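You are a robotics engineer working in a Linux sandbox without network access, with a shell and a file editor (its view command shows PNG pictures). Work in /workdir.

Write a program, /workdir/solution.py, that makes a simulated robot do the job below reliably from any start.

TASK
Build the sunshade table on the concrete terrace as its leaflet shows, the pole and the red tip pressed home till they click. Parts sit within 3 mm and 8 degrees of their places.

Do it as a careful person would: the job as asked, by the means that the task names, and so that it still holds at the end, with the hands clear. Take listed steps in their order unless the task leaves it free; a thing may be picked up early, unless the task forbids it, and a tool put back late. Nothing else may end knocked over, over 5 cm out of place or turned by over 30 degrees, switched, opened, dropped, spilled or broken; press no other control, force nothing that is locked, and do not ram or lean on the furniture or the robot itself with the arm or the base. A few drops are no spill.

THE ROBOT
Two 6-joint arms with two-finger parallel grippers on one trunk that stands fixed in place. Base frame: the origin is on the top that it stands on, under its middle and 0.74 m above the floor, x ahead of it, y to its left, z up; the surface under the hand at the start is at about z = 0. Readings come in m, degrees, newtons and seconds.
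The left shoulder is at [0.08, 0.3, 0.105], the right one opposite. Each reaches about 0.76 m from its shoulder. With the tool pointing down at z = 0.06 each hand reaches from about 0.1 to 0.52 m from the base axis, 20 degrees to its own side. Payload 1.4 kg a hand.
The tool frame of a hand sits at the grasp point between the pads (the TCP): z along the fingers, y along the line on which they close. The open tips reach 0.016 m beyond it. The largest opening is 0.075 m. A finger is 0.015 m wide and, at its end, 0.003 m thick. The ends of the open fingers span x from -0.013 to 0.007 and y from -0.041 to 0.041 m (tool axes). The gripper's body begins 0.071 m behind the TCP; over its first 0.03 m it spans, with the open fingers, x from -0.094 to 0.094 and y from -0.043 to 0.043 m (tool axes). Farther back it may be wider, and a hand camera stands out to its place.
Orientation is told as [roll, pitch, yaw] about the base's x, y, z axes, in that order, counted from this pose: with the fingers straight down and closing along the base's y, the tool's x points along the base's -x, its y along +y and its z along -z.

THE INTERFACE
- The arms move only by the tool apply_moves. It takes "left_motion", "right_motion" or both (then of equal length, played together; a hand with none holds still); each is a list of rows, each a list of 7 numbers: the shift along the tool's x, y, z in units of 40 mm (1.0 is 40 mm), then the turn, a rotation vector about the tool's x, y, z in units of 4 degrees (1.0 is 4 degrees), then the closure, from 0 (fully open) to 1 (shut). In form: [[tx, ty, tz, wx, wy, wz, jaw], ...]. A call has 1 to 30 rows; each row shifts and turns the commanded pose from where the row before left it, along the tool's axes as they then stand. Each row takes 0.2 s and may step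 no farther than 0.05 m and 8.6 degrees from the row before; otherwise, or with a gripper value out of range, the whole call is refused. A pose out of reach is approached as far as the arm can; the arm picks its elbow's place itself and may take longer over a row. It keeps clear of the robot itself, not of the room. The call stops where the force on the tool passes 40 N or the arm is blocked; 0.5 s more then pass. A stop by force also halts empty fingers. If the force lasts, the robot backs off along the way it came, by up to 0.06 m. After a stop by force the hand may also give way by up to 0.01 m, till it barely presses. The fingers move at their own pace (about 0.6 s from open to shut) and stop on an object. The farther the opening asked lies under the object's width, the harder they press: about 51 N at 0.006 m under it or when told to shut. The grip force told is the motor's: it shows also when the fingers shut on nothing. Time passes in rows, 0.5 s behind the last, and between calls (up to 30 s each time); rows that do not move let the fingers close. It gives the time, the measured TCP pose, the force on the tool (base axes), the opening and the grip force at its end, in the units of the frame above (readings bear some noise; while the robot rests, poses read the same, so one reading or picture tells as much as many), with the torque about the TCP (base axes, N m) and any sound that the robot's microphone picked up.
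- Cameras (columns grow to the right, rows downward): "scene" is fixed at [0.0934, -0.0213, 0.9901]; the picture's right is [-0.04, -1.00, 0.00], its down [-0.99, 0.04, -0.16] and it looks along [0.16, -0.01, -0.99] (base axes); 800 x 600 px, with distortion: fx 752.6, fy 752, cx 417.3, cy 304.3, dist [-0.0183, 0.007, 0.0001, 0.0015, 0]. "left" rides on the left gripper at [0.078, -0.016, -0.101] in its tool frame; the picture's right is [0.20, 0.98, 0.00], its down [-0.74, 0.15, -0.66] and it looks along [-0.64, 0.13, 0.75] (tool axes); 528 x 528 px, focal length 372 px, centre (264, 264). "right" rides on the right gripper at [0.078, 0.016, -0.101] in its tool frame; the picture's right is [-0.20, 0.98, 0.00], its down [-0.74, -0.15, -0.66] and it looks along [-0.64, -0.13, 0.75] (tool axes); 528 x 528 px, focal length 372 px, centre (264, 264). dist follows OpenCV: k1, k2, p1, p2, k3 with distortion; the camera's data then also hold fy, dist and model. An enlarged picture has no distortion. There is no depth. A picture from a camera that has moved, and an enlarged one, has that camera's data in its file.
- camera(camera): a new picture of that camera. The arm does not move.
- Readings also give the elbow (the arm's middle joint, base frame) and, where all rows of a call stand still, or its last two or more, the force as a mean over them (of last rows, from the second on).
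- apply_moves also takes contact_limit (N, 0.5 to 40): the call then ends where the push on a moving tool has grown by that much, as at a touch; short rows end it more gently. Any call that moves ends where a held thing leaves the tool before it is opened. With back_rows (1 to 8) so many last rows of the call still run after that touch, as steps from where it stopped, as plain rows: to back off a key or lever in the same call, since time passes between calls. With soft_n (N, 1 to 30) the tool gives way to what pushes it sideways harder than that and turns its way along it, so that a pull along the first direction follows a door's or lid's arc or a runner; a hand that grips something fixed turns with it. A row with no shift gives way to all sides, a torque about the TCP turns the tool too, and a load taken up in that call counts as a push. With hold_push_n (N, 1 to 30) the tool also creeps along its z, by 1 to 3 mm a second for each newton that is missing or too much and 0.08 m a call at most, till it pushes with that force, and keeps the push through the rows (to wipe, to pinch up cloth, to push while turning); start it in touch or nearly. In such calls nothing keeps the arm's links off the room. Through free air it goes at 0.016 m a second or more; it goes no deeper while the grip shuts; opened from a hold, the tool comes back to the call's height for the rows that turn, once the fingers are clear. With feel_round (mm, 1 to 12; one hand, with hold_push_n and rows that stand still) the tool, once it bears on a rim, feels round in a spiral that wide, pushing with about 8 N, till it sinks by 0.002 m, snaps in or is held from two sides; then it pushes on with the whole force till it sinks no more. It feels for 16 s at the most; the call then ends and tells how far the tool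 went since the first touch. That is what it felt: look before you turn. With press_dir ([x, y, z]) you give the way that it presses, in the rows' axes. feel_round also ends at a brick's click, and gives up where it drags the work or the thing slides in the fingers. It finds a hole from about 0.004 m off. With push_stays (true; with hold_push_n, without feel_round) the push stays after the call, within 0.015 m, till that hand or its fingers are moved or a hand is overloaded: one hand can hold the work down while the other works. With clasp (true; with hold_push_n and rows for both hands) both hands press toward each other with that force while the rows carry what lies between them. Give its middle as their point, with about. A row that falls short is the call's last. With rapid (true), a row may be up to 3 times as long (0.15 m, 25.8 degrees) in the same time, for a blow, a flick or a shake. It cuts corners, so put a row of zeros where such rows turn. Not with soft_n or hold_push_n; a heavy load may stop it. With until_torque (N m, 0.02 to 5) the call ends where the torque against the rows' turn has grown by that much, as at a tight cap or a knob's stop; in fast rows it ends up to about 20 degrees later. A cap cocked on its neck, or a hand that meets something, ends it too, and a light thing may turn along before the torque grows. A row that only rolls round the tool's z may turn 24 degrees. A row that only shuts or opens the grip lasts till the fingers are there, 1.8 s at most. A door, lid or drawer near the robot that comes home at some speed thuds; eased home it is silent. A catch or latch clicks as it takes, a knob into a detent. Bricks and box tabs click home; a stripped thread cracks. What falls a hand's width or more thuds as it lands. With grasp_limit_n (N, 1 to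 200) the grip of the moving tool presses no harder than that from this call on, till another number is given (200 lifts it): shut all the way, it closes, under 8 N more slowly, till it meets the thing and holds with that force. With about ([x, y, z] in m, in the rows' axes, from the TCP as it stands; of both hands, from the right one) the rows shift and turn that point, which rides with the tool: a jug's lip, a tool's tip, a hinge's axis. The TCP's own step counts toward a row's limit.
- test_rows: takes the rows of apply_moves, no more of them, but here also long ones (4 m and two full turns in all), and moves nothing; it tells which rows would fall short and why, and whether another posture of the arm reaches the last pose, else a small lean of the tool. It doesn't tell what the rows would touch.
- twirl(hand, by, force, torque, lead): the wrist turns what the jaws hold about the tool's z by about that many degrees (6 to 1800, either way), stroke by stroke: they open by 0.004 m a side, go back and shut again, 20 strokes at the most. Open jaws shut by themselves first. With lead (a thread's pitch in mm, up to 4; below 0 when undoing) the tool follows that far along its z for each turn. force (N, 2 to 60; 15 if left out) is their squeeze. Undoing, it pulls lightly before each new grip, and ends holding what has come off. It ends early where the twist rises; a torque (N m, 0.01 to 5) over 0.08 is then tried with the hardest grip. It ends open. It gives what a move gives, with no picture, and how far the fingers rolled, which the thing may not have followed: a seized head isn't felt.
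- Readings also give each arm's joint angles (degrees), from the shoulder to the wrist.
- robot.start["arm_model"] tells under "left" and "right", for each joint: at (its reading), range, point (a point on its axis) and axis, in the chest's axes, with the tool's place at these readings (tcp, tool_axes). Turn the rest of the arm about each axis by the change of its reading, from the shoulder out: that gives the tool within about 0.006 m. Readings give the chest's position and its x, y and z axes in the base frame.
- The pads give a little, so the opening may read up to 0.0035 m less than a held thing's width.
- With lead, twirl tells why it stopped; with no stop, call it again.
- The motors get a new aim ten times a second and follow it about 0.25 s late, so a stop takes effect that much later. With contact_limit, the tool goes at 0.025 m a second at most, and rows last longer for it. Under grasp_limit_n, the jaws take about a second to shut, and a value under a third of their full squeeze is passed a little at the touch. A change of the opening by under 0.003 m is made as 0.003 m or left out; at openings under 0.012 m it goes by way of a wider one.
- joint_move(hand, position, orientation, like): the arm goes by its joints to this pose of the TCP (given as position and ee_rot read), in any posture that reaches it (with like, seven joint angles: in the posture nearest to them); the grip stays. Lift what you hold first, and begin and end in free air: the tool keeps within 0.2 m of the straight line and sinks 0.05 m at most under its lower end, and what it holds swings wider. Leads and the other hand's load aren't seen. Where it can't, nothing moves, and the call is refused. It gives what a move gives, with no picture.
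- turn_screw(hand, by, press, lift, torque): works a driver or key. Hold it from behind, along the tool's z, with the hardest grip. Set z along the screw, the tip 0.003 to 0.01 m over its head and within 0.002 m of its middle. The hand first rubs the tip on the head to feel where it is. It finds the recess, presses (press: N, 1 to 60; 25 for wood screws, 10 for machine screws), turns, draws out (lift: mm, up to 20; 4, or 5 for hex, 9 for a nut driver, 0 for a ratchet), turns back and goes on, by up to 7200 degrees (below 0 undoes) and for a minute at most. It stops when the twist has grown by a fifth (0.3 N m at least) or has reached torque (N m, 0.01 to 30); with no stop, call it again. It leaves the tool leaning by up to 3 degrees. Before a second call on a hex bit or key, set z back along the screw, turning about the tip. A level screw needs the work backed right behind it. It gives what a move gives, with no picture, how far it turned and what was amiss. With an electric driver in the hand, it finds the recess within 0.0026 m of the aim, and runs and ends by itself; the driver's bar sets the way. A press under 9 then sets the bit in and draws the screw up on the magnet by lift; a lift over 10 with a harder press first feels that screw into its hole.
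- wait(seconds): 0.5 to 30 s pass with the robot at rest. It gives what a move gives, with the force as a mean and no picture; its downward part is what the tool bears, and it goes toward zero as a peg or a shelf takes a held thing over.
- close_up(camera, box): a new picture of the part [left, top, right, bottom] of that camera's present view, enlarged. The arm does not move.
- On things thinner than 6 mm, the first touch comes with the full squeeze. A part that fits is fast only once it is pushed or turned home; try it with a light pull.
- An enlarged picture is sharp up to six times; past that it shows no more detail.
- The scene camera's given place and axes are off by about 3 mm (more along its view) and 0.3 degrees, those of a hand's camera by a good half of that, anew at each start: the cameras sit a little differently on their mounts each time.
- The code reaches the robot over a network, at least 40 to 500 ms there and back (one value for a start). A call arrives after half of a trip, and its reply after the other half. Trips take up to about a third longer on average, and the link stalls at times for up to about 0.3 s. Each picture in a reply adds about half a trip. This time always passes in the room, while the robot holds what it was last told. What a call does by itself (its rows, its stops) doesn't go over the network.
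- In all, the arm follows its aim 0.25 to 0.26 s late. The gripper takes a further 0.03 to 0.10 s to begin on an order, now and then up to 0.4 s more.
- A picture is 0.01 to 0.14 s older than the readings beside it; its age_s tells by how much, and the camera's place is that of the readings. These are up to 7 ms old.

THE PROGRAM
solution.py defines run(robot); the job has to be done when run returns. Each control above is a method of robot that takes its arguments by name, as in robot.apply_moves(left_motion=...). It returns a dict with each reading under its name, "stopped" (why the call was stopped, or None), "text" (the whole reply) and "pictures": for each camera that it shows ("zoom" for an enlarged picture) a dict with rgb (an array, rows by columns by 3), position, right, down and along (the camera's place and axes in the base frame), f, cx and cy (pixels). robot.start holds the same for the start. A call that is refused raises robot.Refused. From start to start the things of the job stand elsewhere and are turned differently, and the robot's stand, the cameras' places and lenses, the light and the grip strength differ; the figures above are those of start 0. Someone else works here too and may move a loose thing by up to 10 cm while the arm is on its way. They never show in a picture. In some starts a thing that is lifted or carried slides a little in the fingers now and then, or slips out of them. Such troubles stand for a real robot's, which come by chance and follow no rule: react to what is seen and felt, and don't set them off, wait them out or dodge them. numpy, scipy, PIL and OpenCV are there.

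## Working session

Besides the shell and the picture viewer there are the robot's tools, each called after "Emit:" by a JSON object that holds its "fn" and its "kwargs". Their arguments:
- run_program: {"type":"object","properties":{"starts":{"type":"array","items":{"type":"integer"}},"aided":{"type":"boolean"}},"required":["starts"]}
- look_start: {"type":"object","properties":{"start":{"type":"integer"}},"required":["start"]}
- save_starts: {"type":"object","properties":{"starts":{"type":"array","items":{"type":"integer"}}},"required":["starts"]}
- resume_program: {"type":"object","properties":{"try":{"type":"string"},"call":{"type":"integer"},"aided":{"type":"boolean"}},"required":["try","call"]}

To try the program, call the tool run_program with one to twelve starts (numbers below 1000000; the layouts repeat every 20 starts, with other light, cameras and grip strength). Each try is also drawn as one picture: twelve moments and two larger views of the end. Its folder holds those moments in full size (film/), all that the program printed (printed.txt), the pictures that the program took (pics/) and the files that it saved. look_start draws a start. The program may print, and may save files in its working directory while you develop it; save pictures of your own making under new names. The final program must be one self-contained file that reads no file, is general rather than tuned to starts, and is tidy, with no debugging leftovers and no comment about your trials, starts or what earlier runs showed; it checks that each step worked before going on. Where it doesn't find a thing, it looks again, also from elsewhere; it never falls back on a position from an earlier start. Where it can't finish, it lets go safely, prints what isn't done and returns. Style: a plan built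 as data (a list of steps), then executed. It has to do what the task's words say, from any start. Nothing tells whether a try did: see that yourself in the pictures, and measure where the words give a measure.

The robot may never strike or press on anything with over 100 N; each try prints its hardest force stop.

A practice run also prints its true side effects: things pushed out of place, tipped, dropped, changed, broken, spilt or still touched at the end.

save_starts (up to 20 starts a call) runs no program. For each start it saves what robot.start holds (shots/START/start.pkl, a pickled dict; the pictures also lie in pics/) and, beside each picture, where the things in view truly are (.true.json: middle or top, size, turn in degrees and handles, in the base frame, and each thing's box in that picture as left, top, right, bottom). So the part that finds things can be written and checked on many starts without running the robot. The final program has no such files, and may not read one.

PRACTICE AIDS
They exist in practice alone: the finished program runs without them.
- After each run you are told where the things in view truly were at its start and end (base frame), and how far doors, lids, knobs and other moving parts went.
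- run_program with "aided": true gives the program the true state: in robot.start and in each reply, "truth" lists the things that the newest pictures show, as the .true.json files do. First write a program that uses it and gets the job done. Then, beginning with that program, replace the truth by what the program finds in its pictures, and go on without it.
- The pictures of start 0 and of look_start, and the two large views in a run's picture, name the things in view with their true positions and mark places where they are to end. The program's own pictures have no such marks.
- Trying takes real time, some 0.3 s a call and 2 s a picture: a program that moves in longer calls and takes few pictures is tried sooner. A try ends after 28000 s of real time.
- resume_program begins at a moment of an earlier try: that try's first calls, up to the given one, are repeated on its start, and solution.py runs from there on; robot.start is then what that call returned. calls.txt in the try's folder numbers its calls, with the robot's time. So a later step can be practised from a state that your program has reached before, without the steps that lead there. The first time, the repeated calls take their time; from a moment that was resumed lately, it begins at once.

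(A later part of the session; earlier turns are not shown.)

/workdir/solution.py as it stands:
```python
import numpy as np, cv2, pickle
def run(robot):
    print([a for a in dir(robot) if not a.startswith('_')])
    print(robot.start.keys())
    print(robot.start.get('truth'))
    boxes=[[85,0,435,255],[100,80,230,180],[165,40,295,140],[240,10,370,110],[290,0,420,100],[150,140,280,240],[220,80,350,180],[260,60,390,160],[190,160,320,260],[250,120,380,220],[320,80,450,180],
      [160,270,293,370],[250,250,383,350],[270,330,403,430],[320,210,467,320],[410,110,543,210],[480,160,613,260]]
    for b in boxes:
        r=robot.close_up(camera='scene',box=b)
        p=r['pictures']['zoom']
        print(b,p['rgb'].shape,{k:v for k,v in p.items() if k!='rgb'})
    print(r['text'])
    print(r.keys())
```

View /workdir/view/a.png

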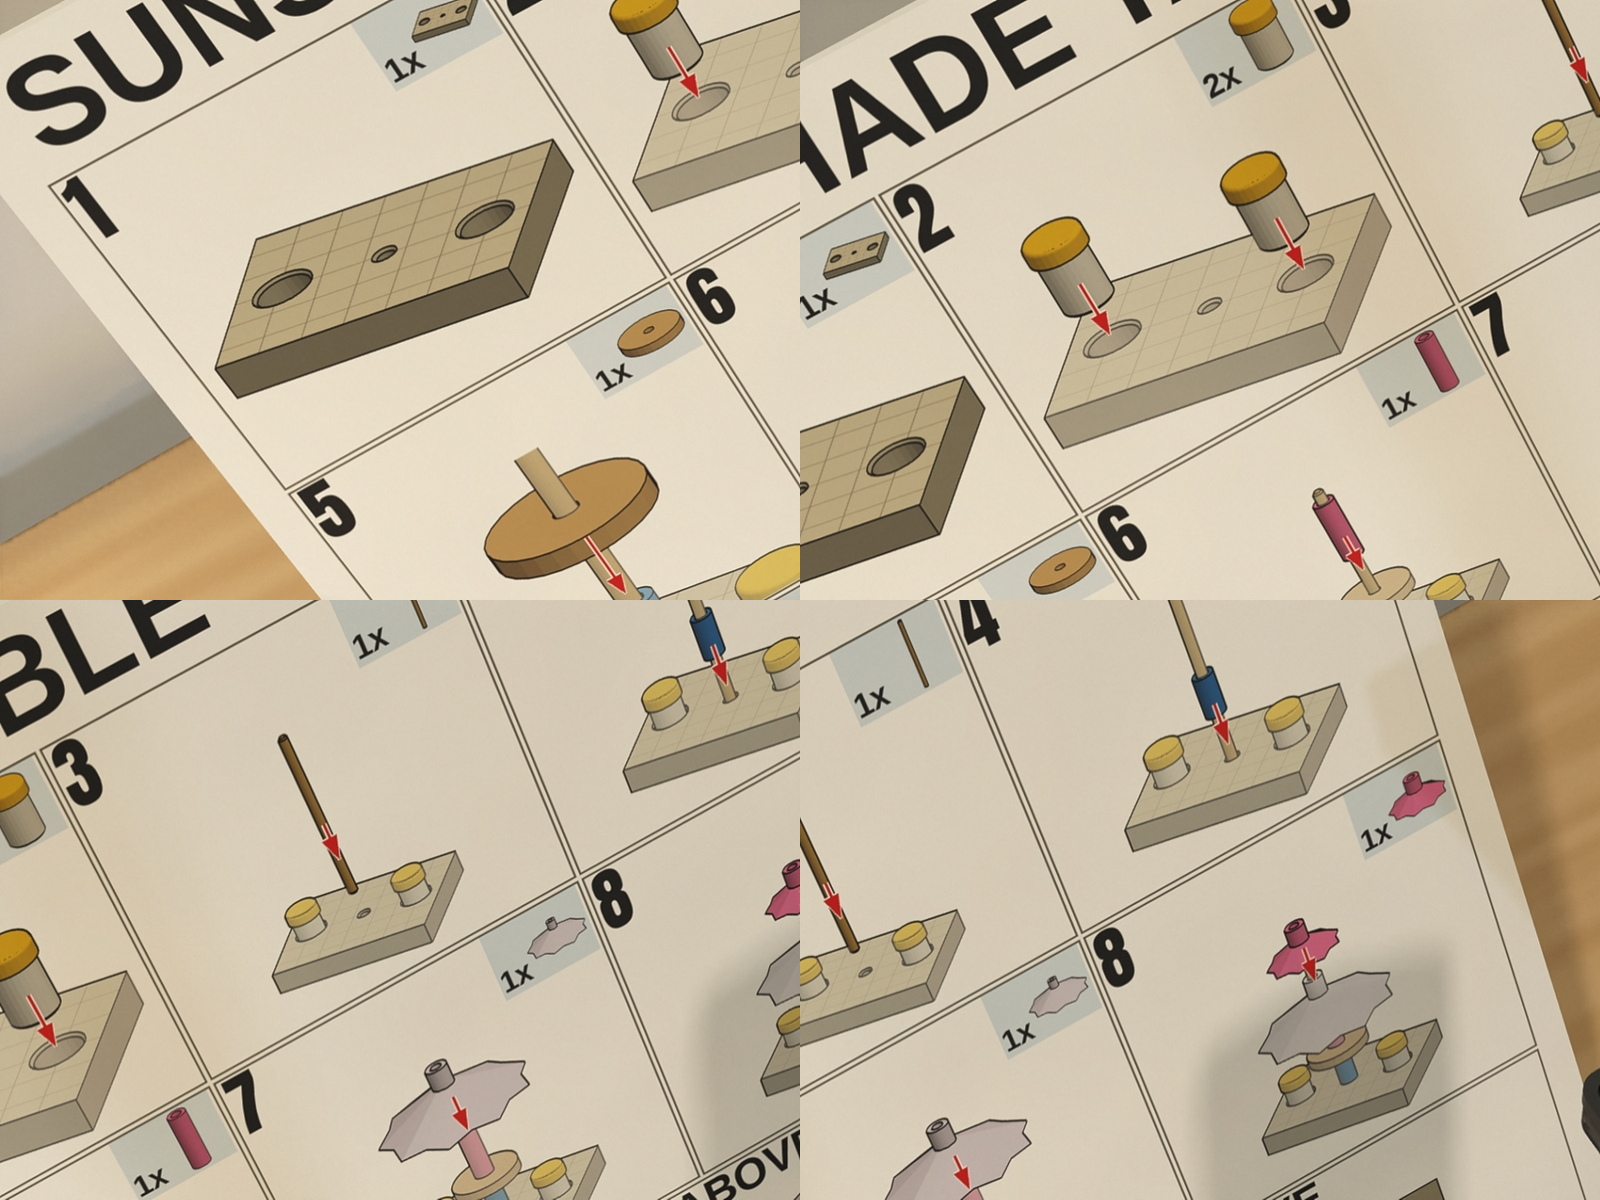

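View /workdir/view/b.png

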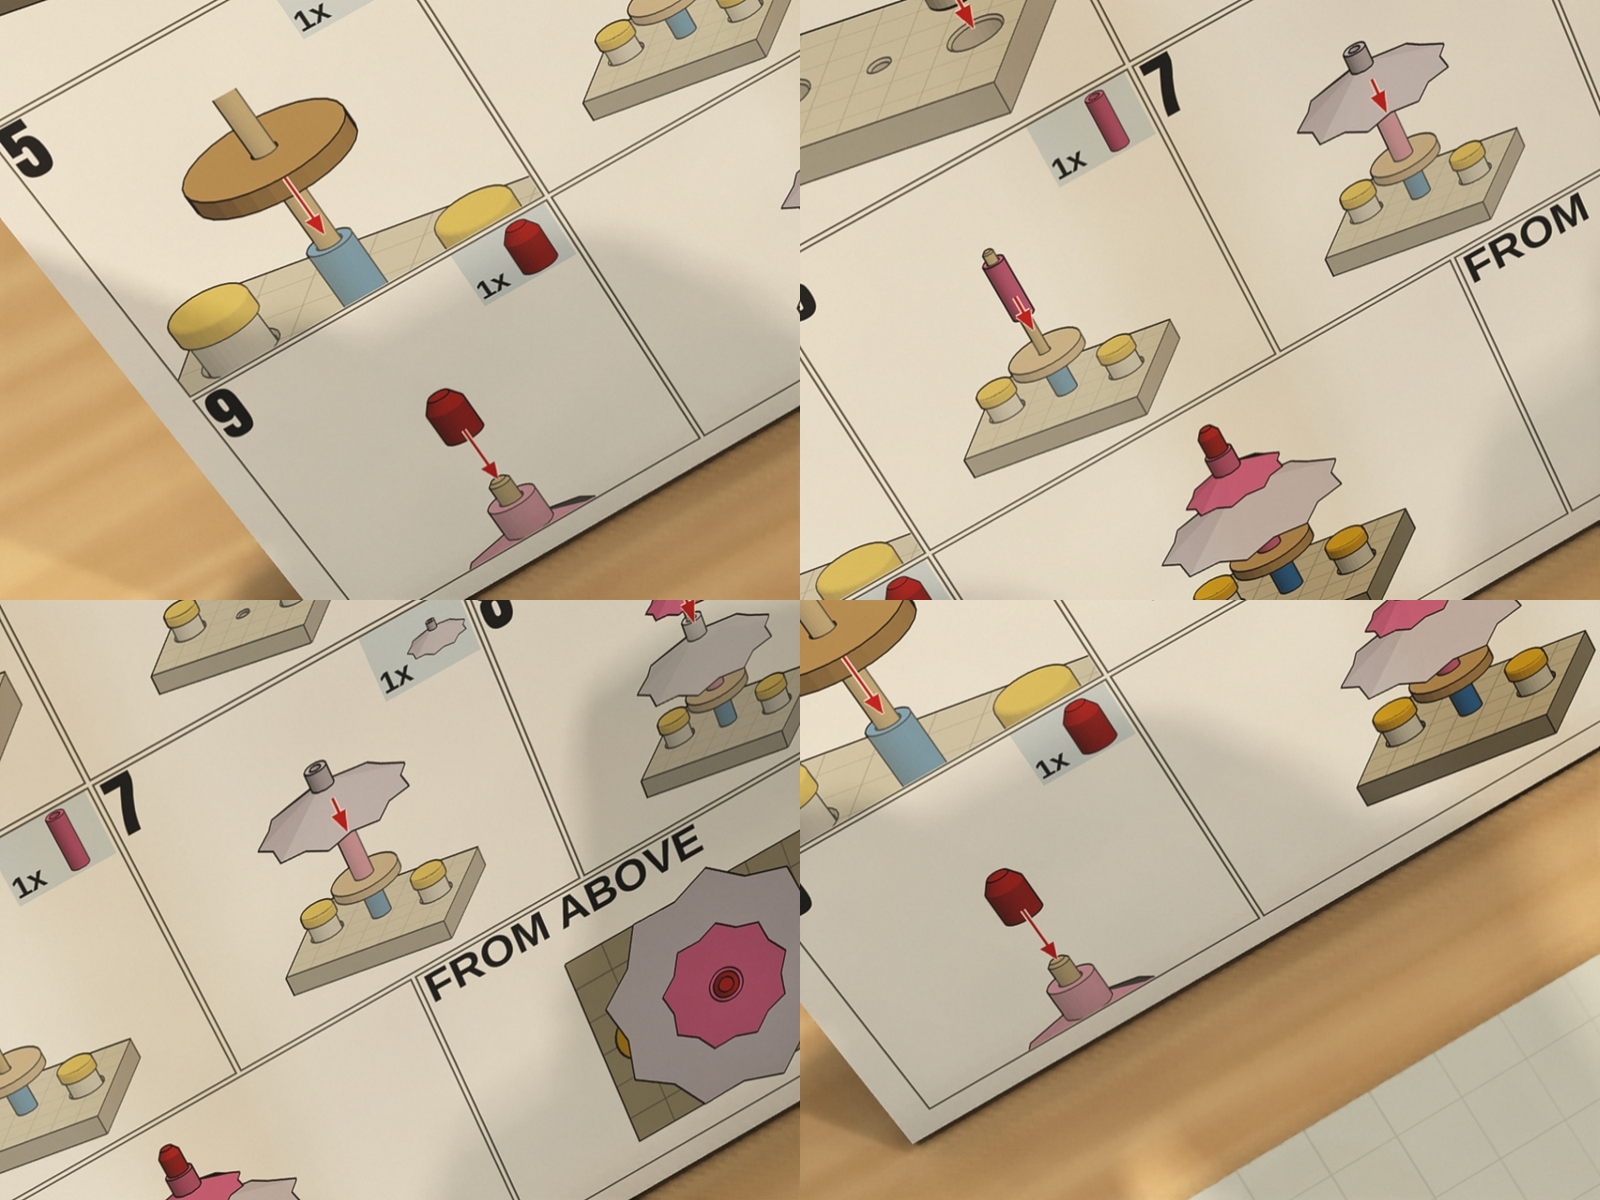

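View /workdir/view/c.png

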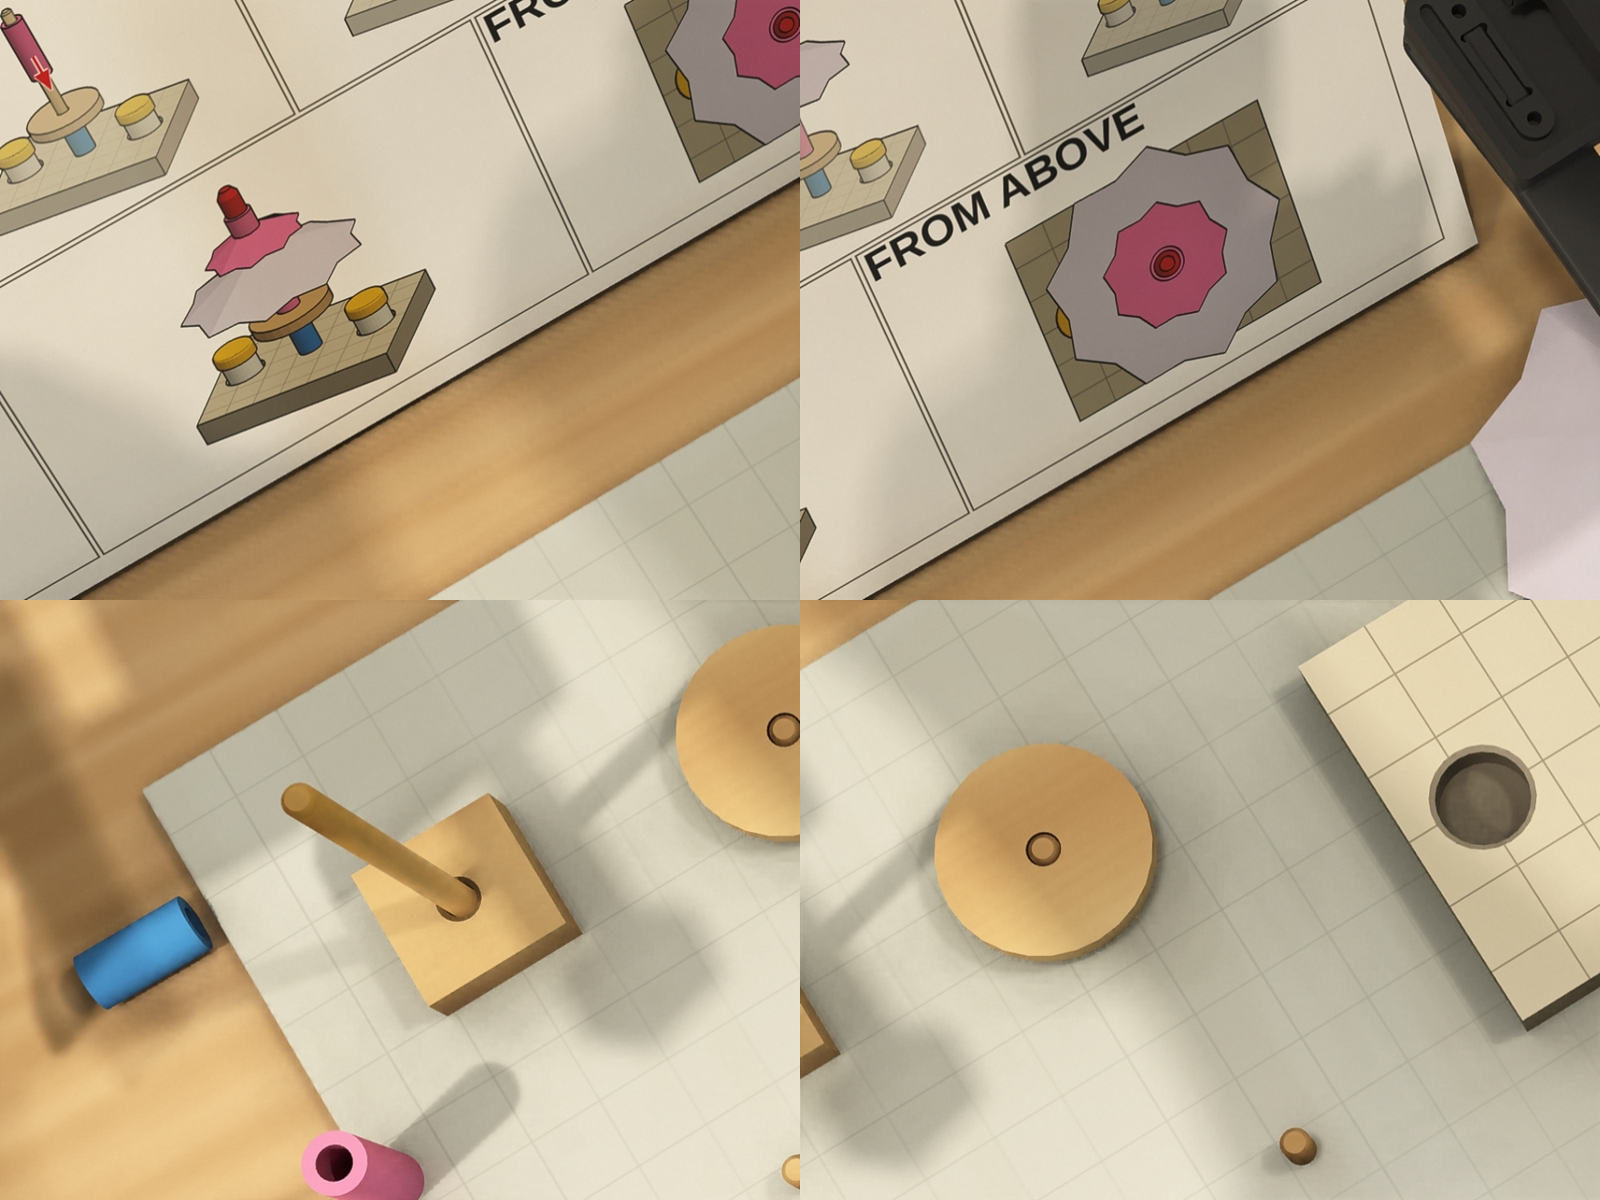

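View /workdir/view/d.png

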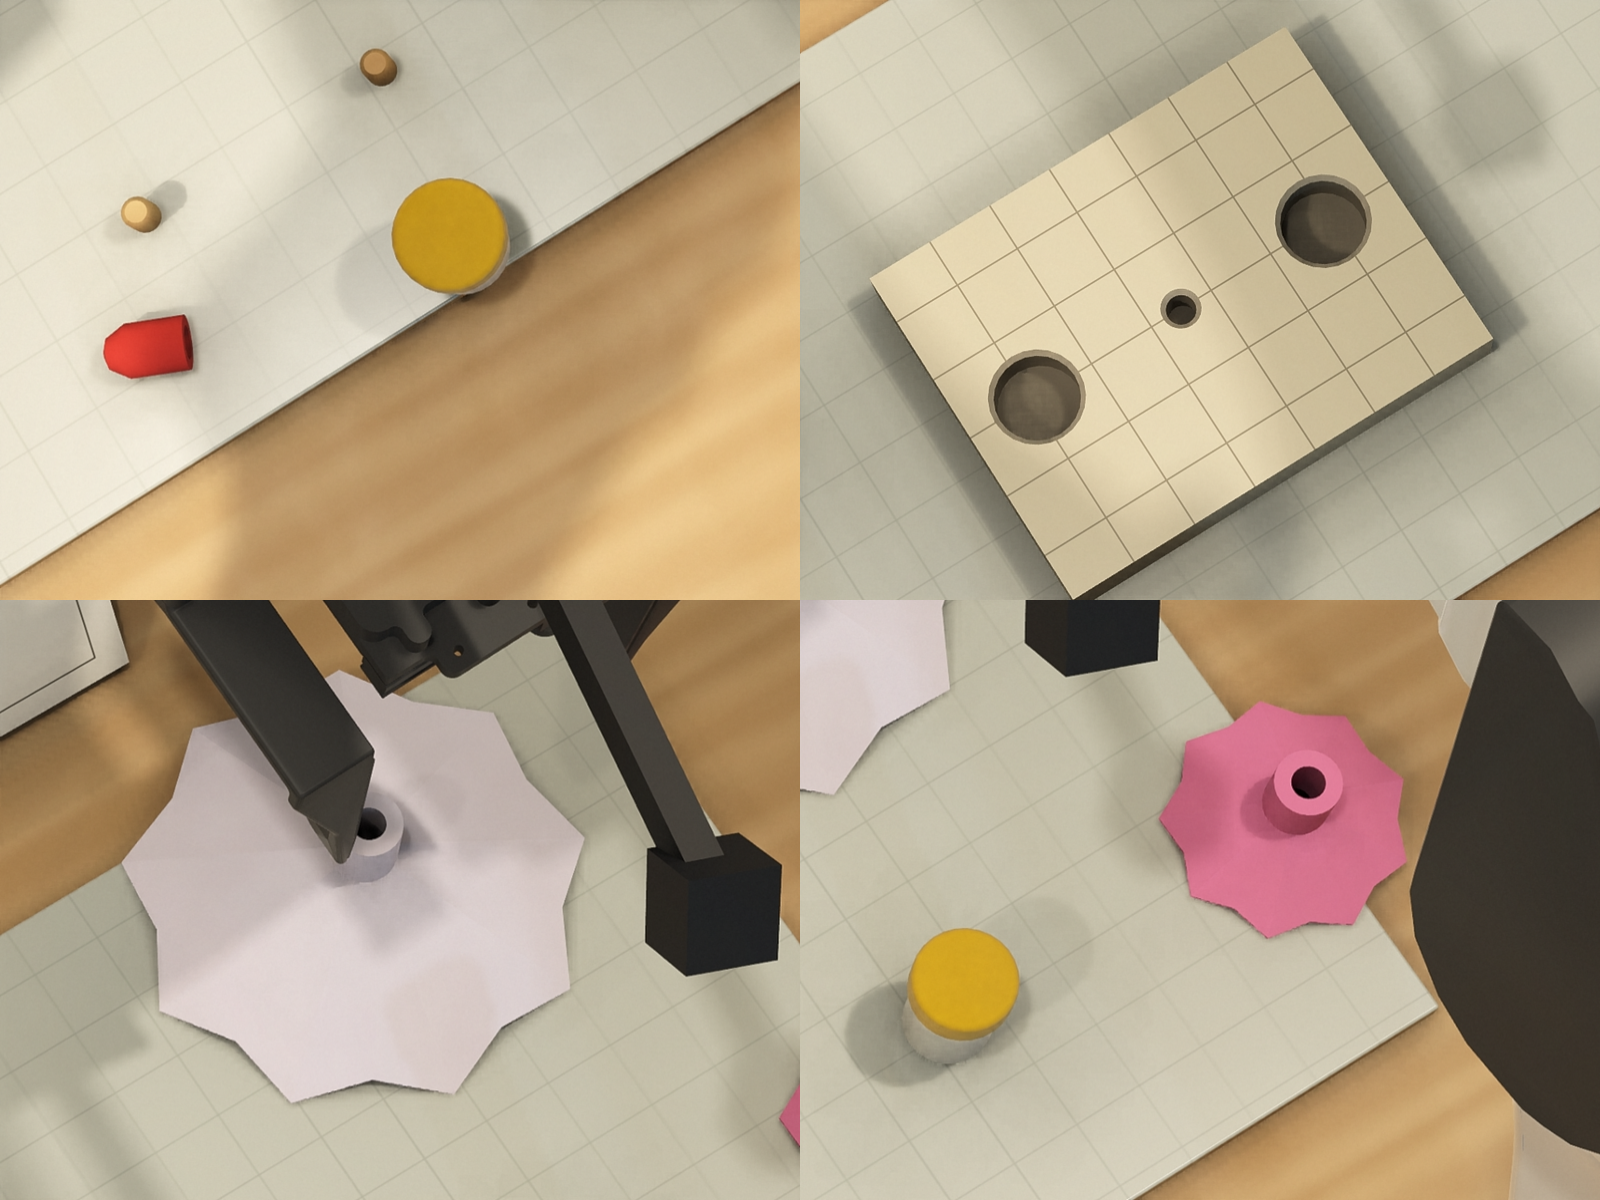

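```bash
cd /workdir; mkdir -p dev; cat > dev/kin.py <<'E'
import numpy as np
from scipy.spatial.transform import Rotation as Rot
DOWN=np.diag([-1.,1,-1])
def rv(v): return Rot.from_rotvec(v).as_matrix()
def lg(R): return Rot.from_matrix(R).as_rotvec()
def eul(e): return Rot.from_euler('xyz',e,degrees=True).as_matrix()@DOWN
def T(R,p):
    M=np.eye(4);M[:3,:3]=R;M[:3,3]=p;return M
def rod(a,t):
    K=np.array([[0,-a[2],a[1]],[a[2],0,-a[0]],[-a[1],a[0],0]])
    return np.eye(3)+np.sin(t)*K+(1-np.cos(t))*K@K
class Kin:
    def __init__(s,start,hand):
        m=start['arm_model'][hand]; c=np.array(start['chest position'])
        k=[0,1,3,4,5,6]
        s.q0=np.radians(np.array(m['at'])[k]); s.lim=np.radians(np.array(m['range'])[k])
        s.p=np.array(m['point'])[k]+c; s.a=np.array(m['axis'])[k]; s.a/=np.linalg.norm(s.a,axis=1)[:,None]
        R=np.array(m['tool_axes']).T; u,_,v=np.linalg.svd(R)
        s.T0=T(u@v,np.array(m['tcp'])+c)
    def fk(s,q,jac=False):
        R=np.eye(3);t=np.zeros(3);A=[];P=[]
        for i in range(6):
            A.append(R@s.a[i]);P.append(R@s.p[i]+t)
            r=rod(s.a[i],q[i]-s.q0[i]); t=t+R@(s.p[i]-r@s.p[i]); R=R@r
        M=T(R,t)@s.T0
        if not jac: return M
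        A=np.array(A);P=np.array(P)
        return M,np.vstack([np.cross(A,M[:3,3]-P).T,A.T]),P
    def ik(s,M,q=None):
        q=s.q0.copy() if q is None else q.copy()
        for it in range(60):
            F,J,_=s.fk(q,True)
            e=np.r_[M[:3,3]-F[:3,3],0.2*lg(M[:3,:3]@F[:3,:3].T)]
            if np.linalg.norm(e)<1e-5: return q,True
            J[3:]*=0.2
            d=np.linalg.solve(J.T@J+1e-5*np.eye(6),J.T@e)
            q=q+d*min(1,0.4/np.abs(d).max())
        return q,False
    def margin(s,q): return np.degrees(np.minimum(q-s.lim[:,0],s.lim[:,1]-q).min())
def tool(az,tilt,side=0,roll=0):
    return Rot.from_euler('ZYX',[az,-tilt,side],degrees=True).as_matrix()@DOWN@rv([0,0,np.radians(roll)])
E
cat > dev/t1.py <<'E'
import sys;sys.path.insert(0,'dev')
from kin import *
import pickle
st=pickle.load(open('shots/0/start.pkl','rb'))
K=Kin(st,'left')
np.set_printoptions(precision=1,suppress=True,linewidth=200)
print('range of outward tilt by r (from j0 axis) and z')
for z in [0.015,0.04,0.08,0.12,0.16,0.2,0.24]:
    row=[]
    for r in [0.1,0.14,0.18,0.22,0.26,0.3,0.35,0.4,0.45,0.5,0.55]:
        ok=[]
        for t in range(-60,125,5):
            q,o=K.ik(T(tool(0,t),[0.06+r,0.3,z]))
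            if o and K.margin(q)>0: ok.append(t)
        row.append(f'{min(ok):4d}..{max(ok):3d}' if ok else '    -    ')
    print(z,' '.join(row))
E
python3 dev/t1.py
```

```text
range of outward tilt by r (from j0 axis) and z
0.015  -60.. 35  -60.. 45  -50.. 50  -40.. 55  -35.. 60  -25.. 65  -20.. 75  -10.. 80    0.. 85   10.. 85   20.. 90
0.04  -60.. 40  -55.. 50  -45.. 55  -35.. 60  -30.. 65  -25.. 70  -15.. 80   -5.. 85    0.. 85   10.. 90   25.. 95
0.08  -45.. 45  -35.. 55  -30.. 60  -25.. 70  -20.. 70  -15.. 75  -10.. 85    0.. 90    5.. 90   15.. 95   25..100
0.12  -15.. 50  -20.. 60  -20.. 65  -15.. 75  -10.. 80  -10.. 85   -5.. 95    5.. 95   10.. 95   20..100   30..105
0.16   10.. 60    0.. 65   -5.. 75   -5.. 85    0.. 90    0.. 95    5..100   10..100   15..100   25..105   35..105
0.2   25.. 65   15.. 70   10.. 80   10.. 90   10..100   10..100   15..110   15..105   25..105   30..110   40..110
0.24   35.. 75   25.. 80   20.. 85   20..100   20..110   20..115   20..115   25..115   30..115   40..115   45..115
```

```bash
cd /workdir; cat dev/kin.py > solution.py; cat >> solution.py <<'E'
import time,pickle
def pose(r,h): return T(eul(r[h+'_ee_rot']),r[h+'_position'])
def rows_between(A,B,jaw,step=0.03,turn=6,n=None):
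    d=np.linalg.norm(B[:3,3]-A[:3,3]); w=lg(A[:3,:3].T@B[:3,:3])
    n=n or max(1,int(np.ceil(max(d/step,np.degrees(np.linalg.norm(w))/turn))))
    out=[];R=A[:3,:3]
    for i in range(n):
        out.append([float(x) for x in np.r_[R.T@(B[:3,3]-A[:3,3])/n/0.04,np.degrees(w)/n/4,jaw]]); R=R@rv(w/n)
    return out
def run(robot):
    np.set_printoptions(precision=2,suppress=True,linewidth=200)
    cmd={h:pose(robot.start,h) for h in('left','right')}
    def go(h,B,jaw=0,**k):
        t=time.time()
        r=robot.apply_moves(**{h+'_motion':rows_between(cmd[h],B,jaw)},**k); cmd[h]=B
        P=pose(r,h)
        print(h,'t',r['t'],'err mm',(P[:3,3]-B[:3,3])*1e3,'deg',np.degrees(lg(P[:3,:3]@B[:3,:3].T)),'F',r[h+'_wrist_force'],'q',r[h+'_joint angles'],r['stopped'],list(r['pictures']),round(time.time()-t,2))
        return r
    r=go('left',T(tool(0,15),[0.397,0.295,0.19]))
    print(r['text']); print(r.keys())
    r=go('right',T(tool(0,15),[0.397,-0.295,0.19]))
    r=go('left',cmd['left'])
    r=go('left',cmd['left'])
    for i in range(8):
        B=cmd['left'].copy();B[0,3]-=0.001; go('left',B)
    for i in range(8):
        B=cmd['left'].copy();B[1,3]+=0.001; go('left',B)
    for i in range(8):
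        B=cmd['left'].copy();B[2,3]+=0.001; go('left',B)
    for i in range(8):
        B=cmd['left'].copy();B[1,3]-=0.001; go('left',B)
    t=time.time();r=robot.camera(camera='left');print(time.time()-t);print(r['text'])
    go('left',T(tool(-50,25),[0.3,0.0,0.2]))
    go('right',T(tool(50,45),[0.25,-0.2,0.2]))
    go('right',T(tool(55,60),[0.25,-0.12,0.2]))
    for c in('left','right','scene'): robot.camera(camera=c)
    r=robot.test_rows(left_motion=[[0,0,-5,0,0,0,0]]);print(r['text'],r.keys())
    r=robot.wait(seconds=1);print(r['text'])
E
```

```text
(no output)
```

Emit:
{"fn": "run_program", "kwargs": {"starts": [12]}}

```text
start 12: the program ran to its end; ended at 49 s after 45 calls; force stops 0; side effects: none; picture: runs/004_start12/film.png
truly, at the start (base frame, m): toy stool middle [0.287, -0.267, 0.025], turned -113.0 degrees; toy stool middle [0.23, 0.061, 0.025], turned 121.0 degrees; short paper sleeve middle [0.421, 0.24, 0.007], turned 179.0 degrees; round table top middle [0.38, 0.07, 0.015], turned -90.0 degrees; long paper sleeve middle [0.335, 0.215, 0.031], turned -47.0 degrees; large canopy middle [0.417, -0.287, 0.027], turned 171.0 degrees; small canopy middle [0.286, -0.375, 0.02], turned -23.0 degrees; bamboo pole middle [0.385, 0.162, 0.084], turned 90.0 degrees; sunshade tip middle [0.25, 0.141, 0.013], turned 146.0 degrees; concrete terrace middle [0.33, -0.08, 0.015], turned -90.0 degrees; sunshade work board middle [0.34, -0.08, 0.012], turned -90.0 degrees; sunshade table leaflet middle [0.606, -0.062, 0.133], turned -91.0 degrees; tower staircase middle [0.275, -0.6, 0.035], turned -90.0 degrees; water chute middle [0.438, -0.667, 0.048], turned -90.0 degrees; wooden parts holder middle [0.41, -0.675, 0.044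], turned -90.0 degrees; beaded lane line middle [0.375, -0.675, 0.023], turned -90.0 degrees
truly, at the end (base frame, m): toy stool middle [0.287, -0.267, 0.025], turned -113.0 degrees; toy stool middle [0.23, 0.061, 0.025], turned 121.0 degrees; short paper sleeve middle [0.421, 0.24, 0.007], turned 179.0 degrees; round table top middle [0.38, 0.07, 0.015], turned -90.0 degrees; long paper sleeve middle [0.335, 0.215, 0.031], turned -47.0 degrees; large canopy middle [0.417, -0.287, 0.027], turned 171.0 degrees; small canopy middle [0.286, -0.375, 0.02], turned -23.0 degrees; bamboo pole middle [0.385, 0.162, 0.084], turned 90.0 degrees; sunshade tip middle [0.25, 0.141, 0.013], turned 146.0 degrees; concrete terrace middle [0.33, -0.08, 0.015], turned -90.0 degrees; sunshade work board middle [0.34, -0.08, 0.012], turned -90.0 degrees; sunshade table leaflet middle [0.606, -0.062, 0.133], turned -91.0 degrees
4, 10.7, 0.0, 75.4, 78.7, 90.0, -0.2] None [] 0.43
left t 31.6 err mm [ 0.4  1.1 -0.5] deg [ 0.  -0.1  0.1] F [-1.5, 0.4, -0.2] q [-0.3, 10.7, 0.0, 75.4, 78.8, 90.0, -0.2] None [] 0.43
left t 32.6 err mm [ 0.4  1.6 -0.5] deg [0. 0. 0.] F [-0.7, -1.0, -1.5] q [-0.3, 10.7, 0.0, 75.4, 78.8, 90.0, -0.2] None [] 0.73
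left t 33.7 err mm [ 0.2  1.9 -0.7] deg [-0.  -0.1 -0.1] F [0.9, 0.3, 0.5] q [-0.1, 10.7, 0.0, 75.4, 78.8, 90.0, -0.2] None [] 0.43
left t 34.7 err mm [ 0.3  1.8 -0.7] deg [ 0.  -0.1  0. ] F [-0.7, -0.3, 0.0] q [0.0, 10.7, 0.0, 75.4, 78.8, 90.0, 0.0] None [] 0.43
left t 35.8 err mm [ 0.4  2.5 -0.4] deg [ 0.   0.  -0.1] F [-1.1, 0.2, -0.2] q [0.1, 10.7, 0.0, 75.4, 78.9, 90.0, 0.0] None [] 0.46
left t 36.8 err mm [ 0.2  2.2 -0.3] deg [-0.  -0.1 -0.1] F [-0.1, 0.4, 0.0] q [0.3, 10.7, 0.0, 75.3, 78.9, 90.0, 0.2] None [] 0.43
left t 37.8 err mm [ 0.4  2.6 -0.4] deg [-0.1  -0.1  -0.13] F [-1.2, 0.1, -0.9] q [0.4, 10.7, 0.0, 75.3, 78.9, 90.0, 0.3] None [] 0.7
0.7322902679443359
taken
left t 41.3 err mm [-2.4  2.4  1.4] deg [0.13 0.47 0.57] F [-0.2, 1.5, -1.8] q [51.4, 13.2, 0.0, 72.9, 69.3, 90.6, 1.9] None [] 1.34
right t 44.1 err mm [ 1.5 -2.   0.4] deg [-0.31  0.26 -0.5 ] F [1.0, 0.4, 0.7] q [13.6, -37.4, 0.0, 119.5, 59.3, 65.6, -27.3] None [] 1.38
right t 45.5 err mm [-1.2 -2.6  0.1] deg [-0.02  0.32  0.33] F [1.3, -0.2, 1.4] q [32.7, -43.9, 0.0, 132.5, 33.7, 70.5, -11.6] None [] 0.93
left hand would fall short: row 1 (row 1: joint 4 at its end (1 is at the shoulder); short by 0.119 m and 0.0 degrees; no clear posture reaches the last pose from here; it does with the tool turned by [-23.0, -19.0, 0.0] degrees about the base axes) dict_keys(['stopped', 'text', 'left hand would fall short', 'pictures'])
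t: 49.1
left_position: [0.2975, 0.0017, 0.2019]
left_ee_rot: [-0.3, -24.7, -49.4]
left_wrist_force: [-0.1, 0.6, -0.9]
left_mean force: [-0.76, 1.0, -0.85]
left_ft_torque: [-0.01, 0.04, 0.0]
left_grip_width: 0.075
left_grasp_force: 0.1
left_joint angles: [51.5, 13.3, 0.0, 72.8, 69.2, 90.6, 1.9]
left_elbow: [0.11, 0.2371, 0.3619]
right_position: [0.2487, -0.1223, 0.2001]
right_ee_rot: [0.3, -59.8, 55.0]
right_wrist_force: [0.1, 0.0, 0.1]
right_mean force: [0.44, -0.01, 0.6]
right_ft_torque: [0.0, 0.04, 0.01]
right_grip_width: 0.075
right_grasp_force: 0.1
right_joint angles: [32.9, -43.9, 0.0, 132.5, 33.6, 70.7, -11.5]
right_elbow: [-0.077, -0.3889, 0.295]
chest position: [-0.0, -0.0001, 0.105]
chest axes: [[1.0, 0.0, 0.0], [0.0, 1.0, 0.0], [0.0, 0.0, 1.0]]
```

```bash
cd /workdir; cat runs/004_start12/printed.txt | head -70; ls runs/004_start12/pics; python3 -c "
import cv2, numpy as np,glob
f=sorted(glob.glob('runs/004_start12/pics/*.png'))[-3:]
ims=[cv2.imread(x) for x in f]
cv2.imwrite('view/a.png',np.hstack([cv2.resize(i,None,fx=600/i.shape[0],fy=600/i.shape[0]) for i in ims]))
"
```

```text
left t 1.3 err mm [-1.  -0.5 -2.4] deg [-0.19  1.1  -0.05] F [1.4, 0.7, 0.7] q [0.8, 12.8, 0.0, 75.2, 78.2, 90.0, 0.8] None [] 0.61
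t: 1.3
left_position: [0.396, 0.2945, 0.1876]
left_ee_rot: [-0.2, -13.9, 0.0]
left_wrist_force: [1.4, 0.7, 0.7]
left_ft_torque: [0.02, 0.02, -0.02]
left_grip_width: 0.075
left_grasp_force: 0.2
left_joint angles: [0.8, 12.8, 0.0, 75.2, 78.2, 90.0, 0.8]
left_elbow: [0.138, 0.2991, 0.3628]
right_position: [0.3995, -0.2958, 0.1276]
right_ee_rot: [0.4, 1.1, -0.1]
right_wrist_force: [-0.3, -0.1, -0.6]
right_ft_torque: [-0.03, 0.0, 0.0]
right_grip_width: 0.075
right_grasp_force: 0.0
right_joint angles: [0.4, 26.3, 0.0, 71.7, 83.0, 89.6, 0.6]
right_elbow: [0.197, -0.2989, 0.342]
left joints allow a turn about the tool's z of: [120.0, -120.0]
chest position: [-0.0, -0.0001, 0.105]
chest axes: [[1.0, 0.0, 0.0], [0.0, 1.0, 0.0], [0.0, 0.0, 1.0]]
dict_keys(['stopped', 'text', 't', 'left_position', 'left_ee_rot', 'left_wrist_force', 'left_ft_torque', 'left_grip_width', 'left_grasp_force', 'left_joint angles', 'left_elbow', 'right_position', 'right_ee_rot', 'right_wrist_force', 'right_ft_torque', 'right_grip_width', 'right_grasp_force', 'right_joint angles', 'right_elbow', "left joints allow a turn about the tool's z of", 'chest position', 'chest axes', 'pictures'])
right t 2.8 err mm [ 1.3 -0.4 -1.3] deg [0.29 0.7  0.18] F [0.0, 0.2, 0.3] q [0.6, 13.0, 0.0, 74.6, 78.1, 89.8, 0.5] None [] 0.66
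left t 3.8 err mm [-1.  -0.7 -2.4] deg [-0.19  1.1  -0.05] F [0.5, 0.1, 1.0] q [0.8, 12.7, 0.0, 75.2, 78.2, 90.0, 0.8] None [] 0.42
left t 4.8 err mm [-1.  -0.7 -2.4] deg [-0.19  1.1  -0.05] F [0.3, -0.2, 0.4] q [0.9, 12.7, 0.0, 75.2, 78.2, 90.0, 0.8] None [] 0.43
left t 5.8 err mm [-0.2 -0.6 -1.9] deg [-0.19  1.   -0.05] F [1.0, 0.1, -0.4] q [0.8, 12.7, 0.0, 75.1, 78.2, 90.0, 0.8] None [] 0.43
left t 6.9 err mm [ 0.4 -0.1 -0.9] deg [-0.19  0.8   0.05] F [-0.6, -0.1, 1.1] q [0.7, 12.4, 0.0, 75.2, 78.1, 90.0, 0.8] None [] 0.76
left t 7.9 err mm [-0.1 -0.2 -0.7] deg [-0.19  0.8   0.05] F [0.3, -0.1, 1.0] q [0.8, 12.1, 0.0, 75.5, 78.1, 90.0, 0.8] None [] 0.44
left t 8.9 err mm [ 0.4 -0.1 -0.4] deg [-0.19  0.7   0.05] F [1.1, 0.2, 0.2] q [0.8, 11.9, 0.0, 75.7, 78.1, 90.0, 0.8] None [] 0.42
left t 10.0 err mm [-0.2  0.3 -1.5] deg [-0.19  0.8   0.05] F [1.3, 1.0, 2.4] q [0.7, 11.5, 0.0, 76.5, 77.8, 90.0, 0.8] None [] 0.44
left t 11.0 err mm [ 0.  -0.1 -1.5] deg [-0.19  0.8   0.05] F [1.4, 0.1, 0.7] q [0.8, 11.4, 0.0, 76.6, 77.8, 90.0, 0.8] None [] 0.42
left t 12.0 err mm [ 0.3  0.2 -1.3] deg [-0.19  0.8   0.05] F [0.3, 0.3, 0.7] q [0.7, 11.2, 0.0, 76.8, 77.8, 90.0, 0.8] None [] 0.71
left t 13.0 err mm [-0.3 -0.1 -1.6] deg [-0.19  0.7   0.05] F [0.8, -0.5, 1.8] q [0.8, 10.7, 0.0, 77.5, 77.5, 90.0, 0.8] None [] 0.44
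left t 14.0 err mm [-0.4 -0.7 -1.7] deg [-0.19  0.8   0.05] F [0.6, -0.3, 0.7] q [0.7, 10.7, 0.0, 77.5, 77.5, 90.0, 0.8] None [] 0.65
left t 15.1 err mm [-0.3 -1.6 -1.8] deg [-0.19  0.7   0.05] F [0.3, 0.5, 0.4] q [0.7, 10.7, 0.0, 77.5, 77.5, 90.0, 0.8] None [] 0.44
left t 16.2 err mm [-0.5 -2.  -1.7] deg [-0.19  0.7   0.15] F [1.1, -0.1, -0.1] q [0.6, 10.7, 0.0, 77.5, 77.5, 90.0, 0.8] None [] 0.45
left t 17.2 err mm [-0.5 -2.5 -1.8] deg [-0.19  0.7   0.05] F [0.3, -0.2, -0.2] q [0.5, 10.7, 0.0, 77.5, 77.5, 90.0, 0.6] None [] 0.72
left t 18.2 err mm [-0.2 -2.1 -1.8] deg [-0.1   0.7   0.17] F [-0.4, 0.6, 0.9] q [0.3, 10.7, 0.0, 77.5, 77.5, 90.0, 0.4] None [] 0.43
left t 19.2 err mm [ 0.  -1.5 -1.6] deg [-0.1   0.6   0.17] F [0.4, 0.0, 0.5] q [0.0, 10.7, 0.0, 77.5, 77.4, 90.0, 0.2] None [] 0.42
left t 20.3 err mm [ 0.  -1.8 -1.8] deg [-0.   0.6  0.2] F [1.3, 0.0, 0.8] q [-0.1, 10.7, 0.0, 77.5, 77.4, 90.0, 0.1] None [] 0.43
left t 21.3 err mm [ 0.  -1.8 -1.5] deg [-0.   0.6  0.2] F [0.2, -0.8, 0.4] q [-0.2, 10.7, 0.0, 77.5, 77.4, 90.0, -0.1] None [] 0.42
left t 22.3 err mm [ 0.  -1.8 -2.5] deg [-0.   0.6  0.2] F [0.1, 0.3, 0.3] q [-0.2, 10.7, 0.0, 77.5, 77.4, 90.0, -0.1] None [] 0.71
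left t 23.4 err mm [ 0.  -1.8 -3.5] deg [-0.   0.6  0.2] F [-0.1, -0.5, 0.3] q [-0.2, 10.7, 0.0, 77.5, 77.4, 90.0, -0.1] None [] 0.45
left t 24.4 err mm [ 0.  -1.7 -4.4] deg [-0.   0.6  0.2] F [-0.4, 0.3, -0.7] q [-0.2, 10.7, 0.0, 77.5, 77.4, 90.0, -0.1] None [] 0.43
left t 25.4 err mm [ 0.  -1.7 -3.6] deg [-0.   0.5  0.2] F [-0.8, -0.8, -0.6] q [-0.3, 10.7, 0.0, 77.0, 77.8, 90.0, -0.1] None [] 0.43
left t 26.5 err mm [ 0.4 -0.8 -3.1] deg [-0.   0.3  0.2] F [-1.7, -0.3, -1.5] q [-0.4, 10.7, 0.0, 76.8, 77.9, 90.0, -0.2] None [] 0.49
left t 27.5 err mm [ 0.5 -0.4 -2.2] deg [-0.   0.2  0.2] F [-1.8, -0.2, -0.7] q [-0.4, 10.7, 0.0, 76.3, 78.2, 90.0, -0.3] None [] 0.77
left t 28.5 err mm [ 0.6 -0.6 -1.9] deg [-0.   0.1  0.1] F [-0.7, -0.3, -0.6] q [-0.4, 10.7, 0.0, 76.0, 78.4, 90.0, -0.2] None [] 0.47
left t 29.6 err mm [ 0.4 -0.5 -0.6] deg [ 0.  -0.1  0.2] F [-1.2, -0.2, -0.9] q [-0.4, 10.7, 0.0, 75.4, 78.7, 90.0, -0.3] None [] 0.46
left t 30.6 err mm [ 0.4  0.4 -0.5] deg [ 0.  -0.1  0.2] F [0.8, 0.4, 0.7] q [-0.4, 10.7, 0.0, 75.4, 78.7, 90.0, -0.2] None [] 0.43
left t 31.6 err mm [ 0.4  1.1 -0.5] deg [ 0.  -0.1  0.1] F [-1.5, 0.4, -0.2] q [-0.3, 10.7, 0.0, 75.4, 78.8, 90.0, -0.2] None [] 0.43
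left t 32.6 err mm [ 0.4  1.6 -0.5] deg [0. 0. 0.] F [-0.7, -1.0, -1.5] q [-0.3, 10.7, 0.0, 75.4, 78.8, 90.0, -0.2] None [] 0.73
left t 33.7 err mm [ 0.2  1.9 -0.7] deg [-0.  -0.1 -0.1] F [0.9, 0.3, 0.5] q [-0.1, 10.7, 0.0, 75.4, 78.8, 90.0, -0.2] None [] 0.43
left t 34.7 err mm [ 0.3  1.8 -0.7] deg [ 0.  -0.1  0. ] F [-0.7, -0.3, 0.0] q [0.0, 10.7, 0.0, 75.4, 78.8, 90.0, 0.0] None [] 0.43
left t 35.8 err mm [ 0.4  2.5 -0.4] deg [ 0.   0.  -0.1] F [-1.1, 0.2, -0.2] q [0.1, 10.7, 0.0, 75.4, 78.9, 90.0, 0.0] None [] 0.46
left t 36.8 err mm [ 0.2  2.2 -0.3] deg [-0.  -0.1 -0.1] F [-0.1, 0.4, 0.0] q [0.3, 10.7, 0.0, 75.3, 78.9, 90.0, 0.2] None [] 0.43
left t 37.8 err mm [ 0.4  2.6 -0.4] deg [-0.1  -0.1  -0.13] F [-1.2, 0.1, -0.9] q [0.4, 10.7, 0.0, 75.3, 78.9, 90.0, 0.3] None [] 0.7
0.7322902679443359
taken
left t 41.3 err mm [-2.4  2.4  1.4] deg [0.13 0.47 0.57] F [-0.2, 1.5, -1.8] q [51.4, 13.2, 0.0, 72.9, 69.3, 90.6, 1.9] None [] 1.34
right t 44.1 err mm [ 1.5 -2.   0.4] deg [-0.31  0.26 -0.5 ] F [1.0, 0.4, 0.7] q [13.6, -37.4, 0.0, 119.5, 59.3, 65.6, -27.3] None [] 1.38
right t 45.5 err mm [-1.2 -2.6  0.1] deg [-0.02  0.32  0.33] F [1.3, -0.2, 1.4] q [32.7, -43.9, 0.0, 132.5, 33.7, 70.5, -11.6] None [] 0.93
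left hand would fall short: row 1 (row 1: joint 4 at its end (1 is at the shoulder); short by 0.119 m and 0.0 degrees; no clear posture reaches the last pose from here; it does with the tool turned by [-23.0, -19.0, 0.0] degrees about the base axes) dict_keys(['stopped', 'text', 'left hand would fall short', 'pictures'])
t: 49.1
left_position: [0.2975, 0.0017, 0.2019]
left_ee_rot: [-0.3, -24.7, -49.4]
left_wrist_force: [-0.1, 0.6, -0.9]
left_mean force: [-0.76, 1.0, -0.85]
left_ft_torque: [-0.01, 0.04, 0.0]
left_grip_width: 0.075
000_left.json
000_left.png
000_right.json
000_right.png
000_scene.json
000_scene.png
044_left.json
044_left.png
049_left.json
049_left.png
050_right.json
050_right.png
051_scene.json
051_scene.png
```

View /workdir/view/a.png

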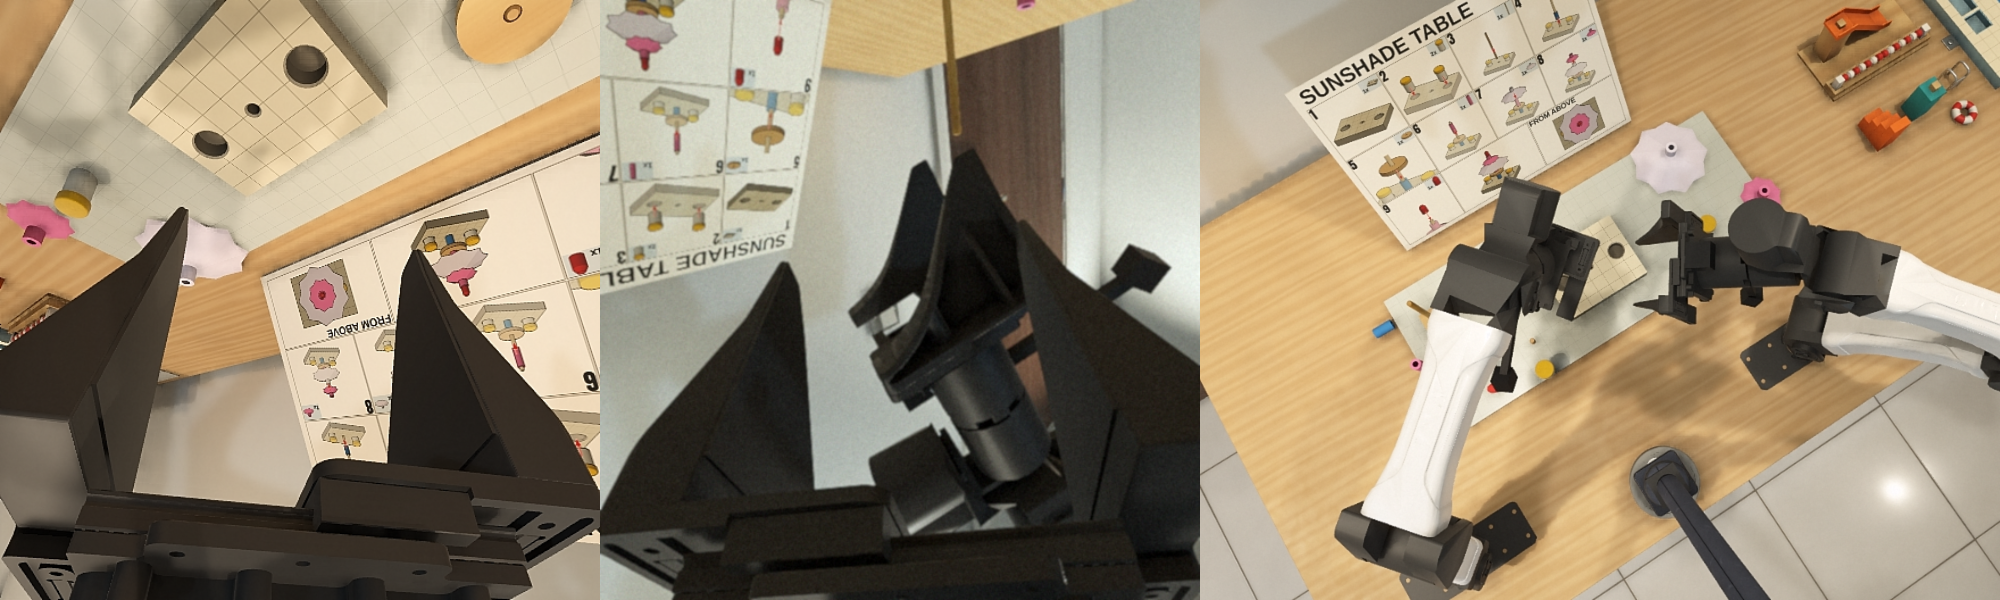

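```bash
cd /workdir; cat > dev/t2.py <<'E'
import cv2,numpy as np,json
R='runs/003_start12/pics/'
def cam(n):
    c=json.load(open(R+n+'.json')); return c,cv2.imread(R+n+'.png')
def proj(c,P):
    Rm=np.array([c['right'],c['down'],c['along']]); q=(P-np.array(c['position']))@Rm.T
    return np.stack([c['f']*q[...,0]/q[...,2]+c['cx'],c['f']*q[...,1]/q[...,2]+c['cy']],-1)
c,im=cam('016_zoom')
s=0.0002
ys=-0.08+0.09-np.arange(900)*s; xs=0.33+0.07-np.arange(700)*s
P=np.stack([xs[:,None]+0*ys,ys+0*xs[:,None],np.full((700,900),0.024)],-1)
uv=proj(c,P).astype('f4')
o=cv2.remap(im,uv[...,0],uv[...,1],cv2.INTER_CUBIC)
c,im=cam('014_zoom')
ys=0.04+0.09-np.arange(900)*s; xs=0.34+0.07-np.arange(700)*s
P=np.stack([xs[:,None]+0*ys,ys+0*xs[:,None],np.full((700,900),0.006)],-1)
uv=proj(c,P).astype('f4')
o2=cv2.remap(im,uv[...,0],uv[...,1],cv2.INTER_CUBIC)
cv2.imwrite('view/a.png',np.hstack([o,o2]))
g=o.mean(2)
def mins(p,th):
    d=p-cv2.blur(p[None],(15,1))[0]
    return [i for i in range(2,len(p)-2) if d[i]<-th and d[i]==d[i-2:i+3].min()]
print(mins(g[130:250].mean(0),5)); print(mins(g[:,300:400].mean(1),5))
g=o2.mean(2)
print(mins(g[400:500].mean(0),1)); print(mins(g[:,400:480].mean(1),1))
E
python3 dev/t2.py
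```

```text
[104, 206, 306, 407, 507, 607, 708, 809]
[51, 128, 229, 329, 429, 530, 607, 620, 670]
[54, 156, 253, 355, 455, 555, 663, 706, 811, 820]
[101, 201, 210, 301, 402, 503, 603]
```

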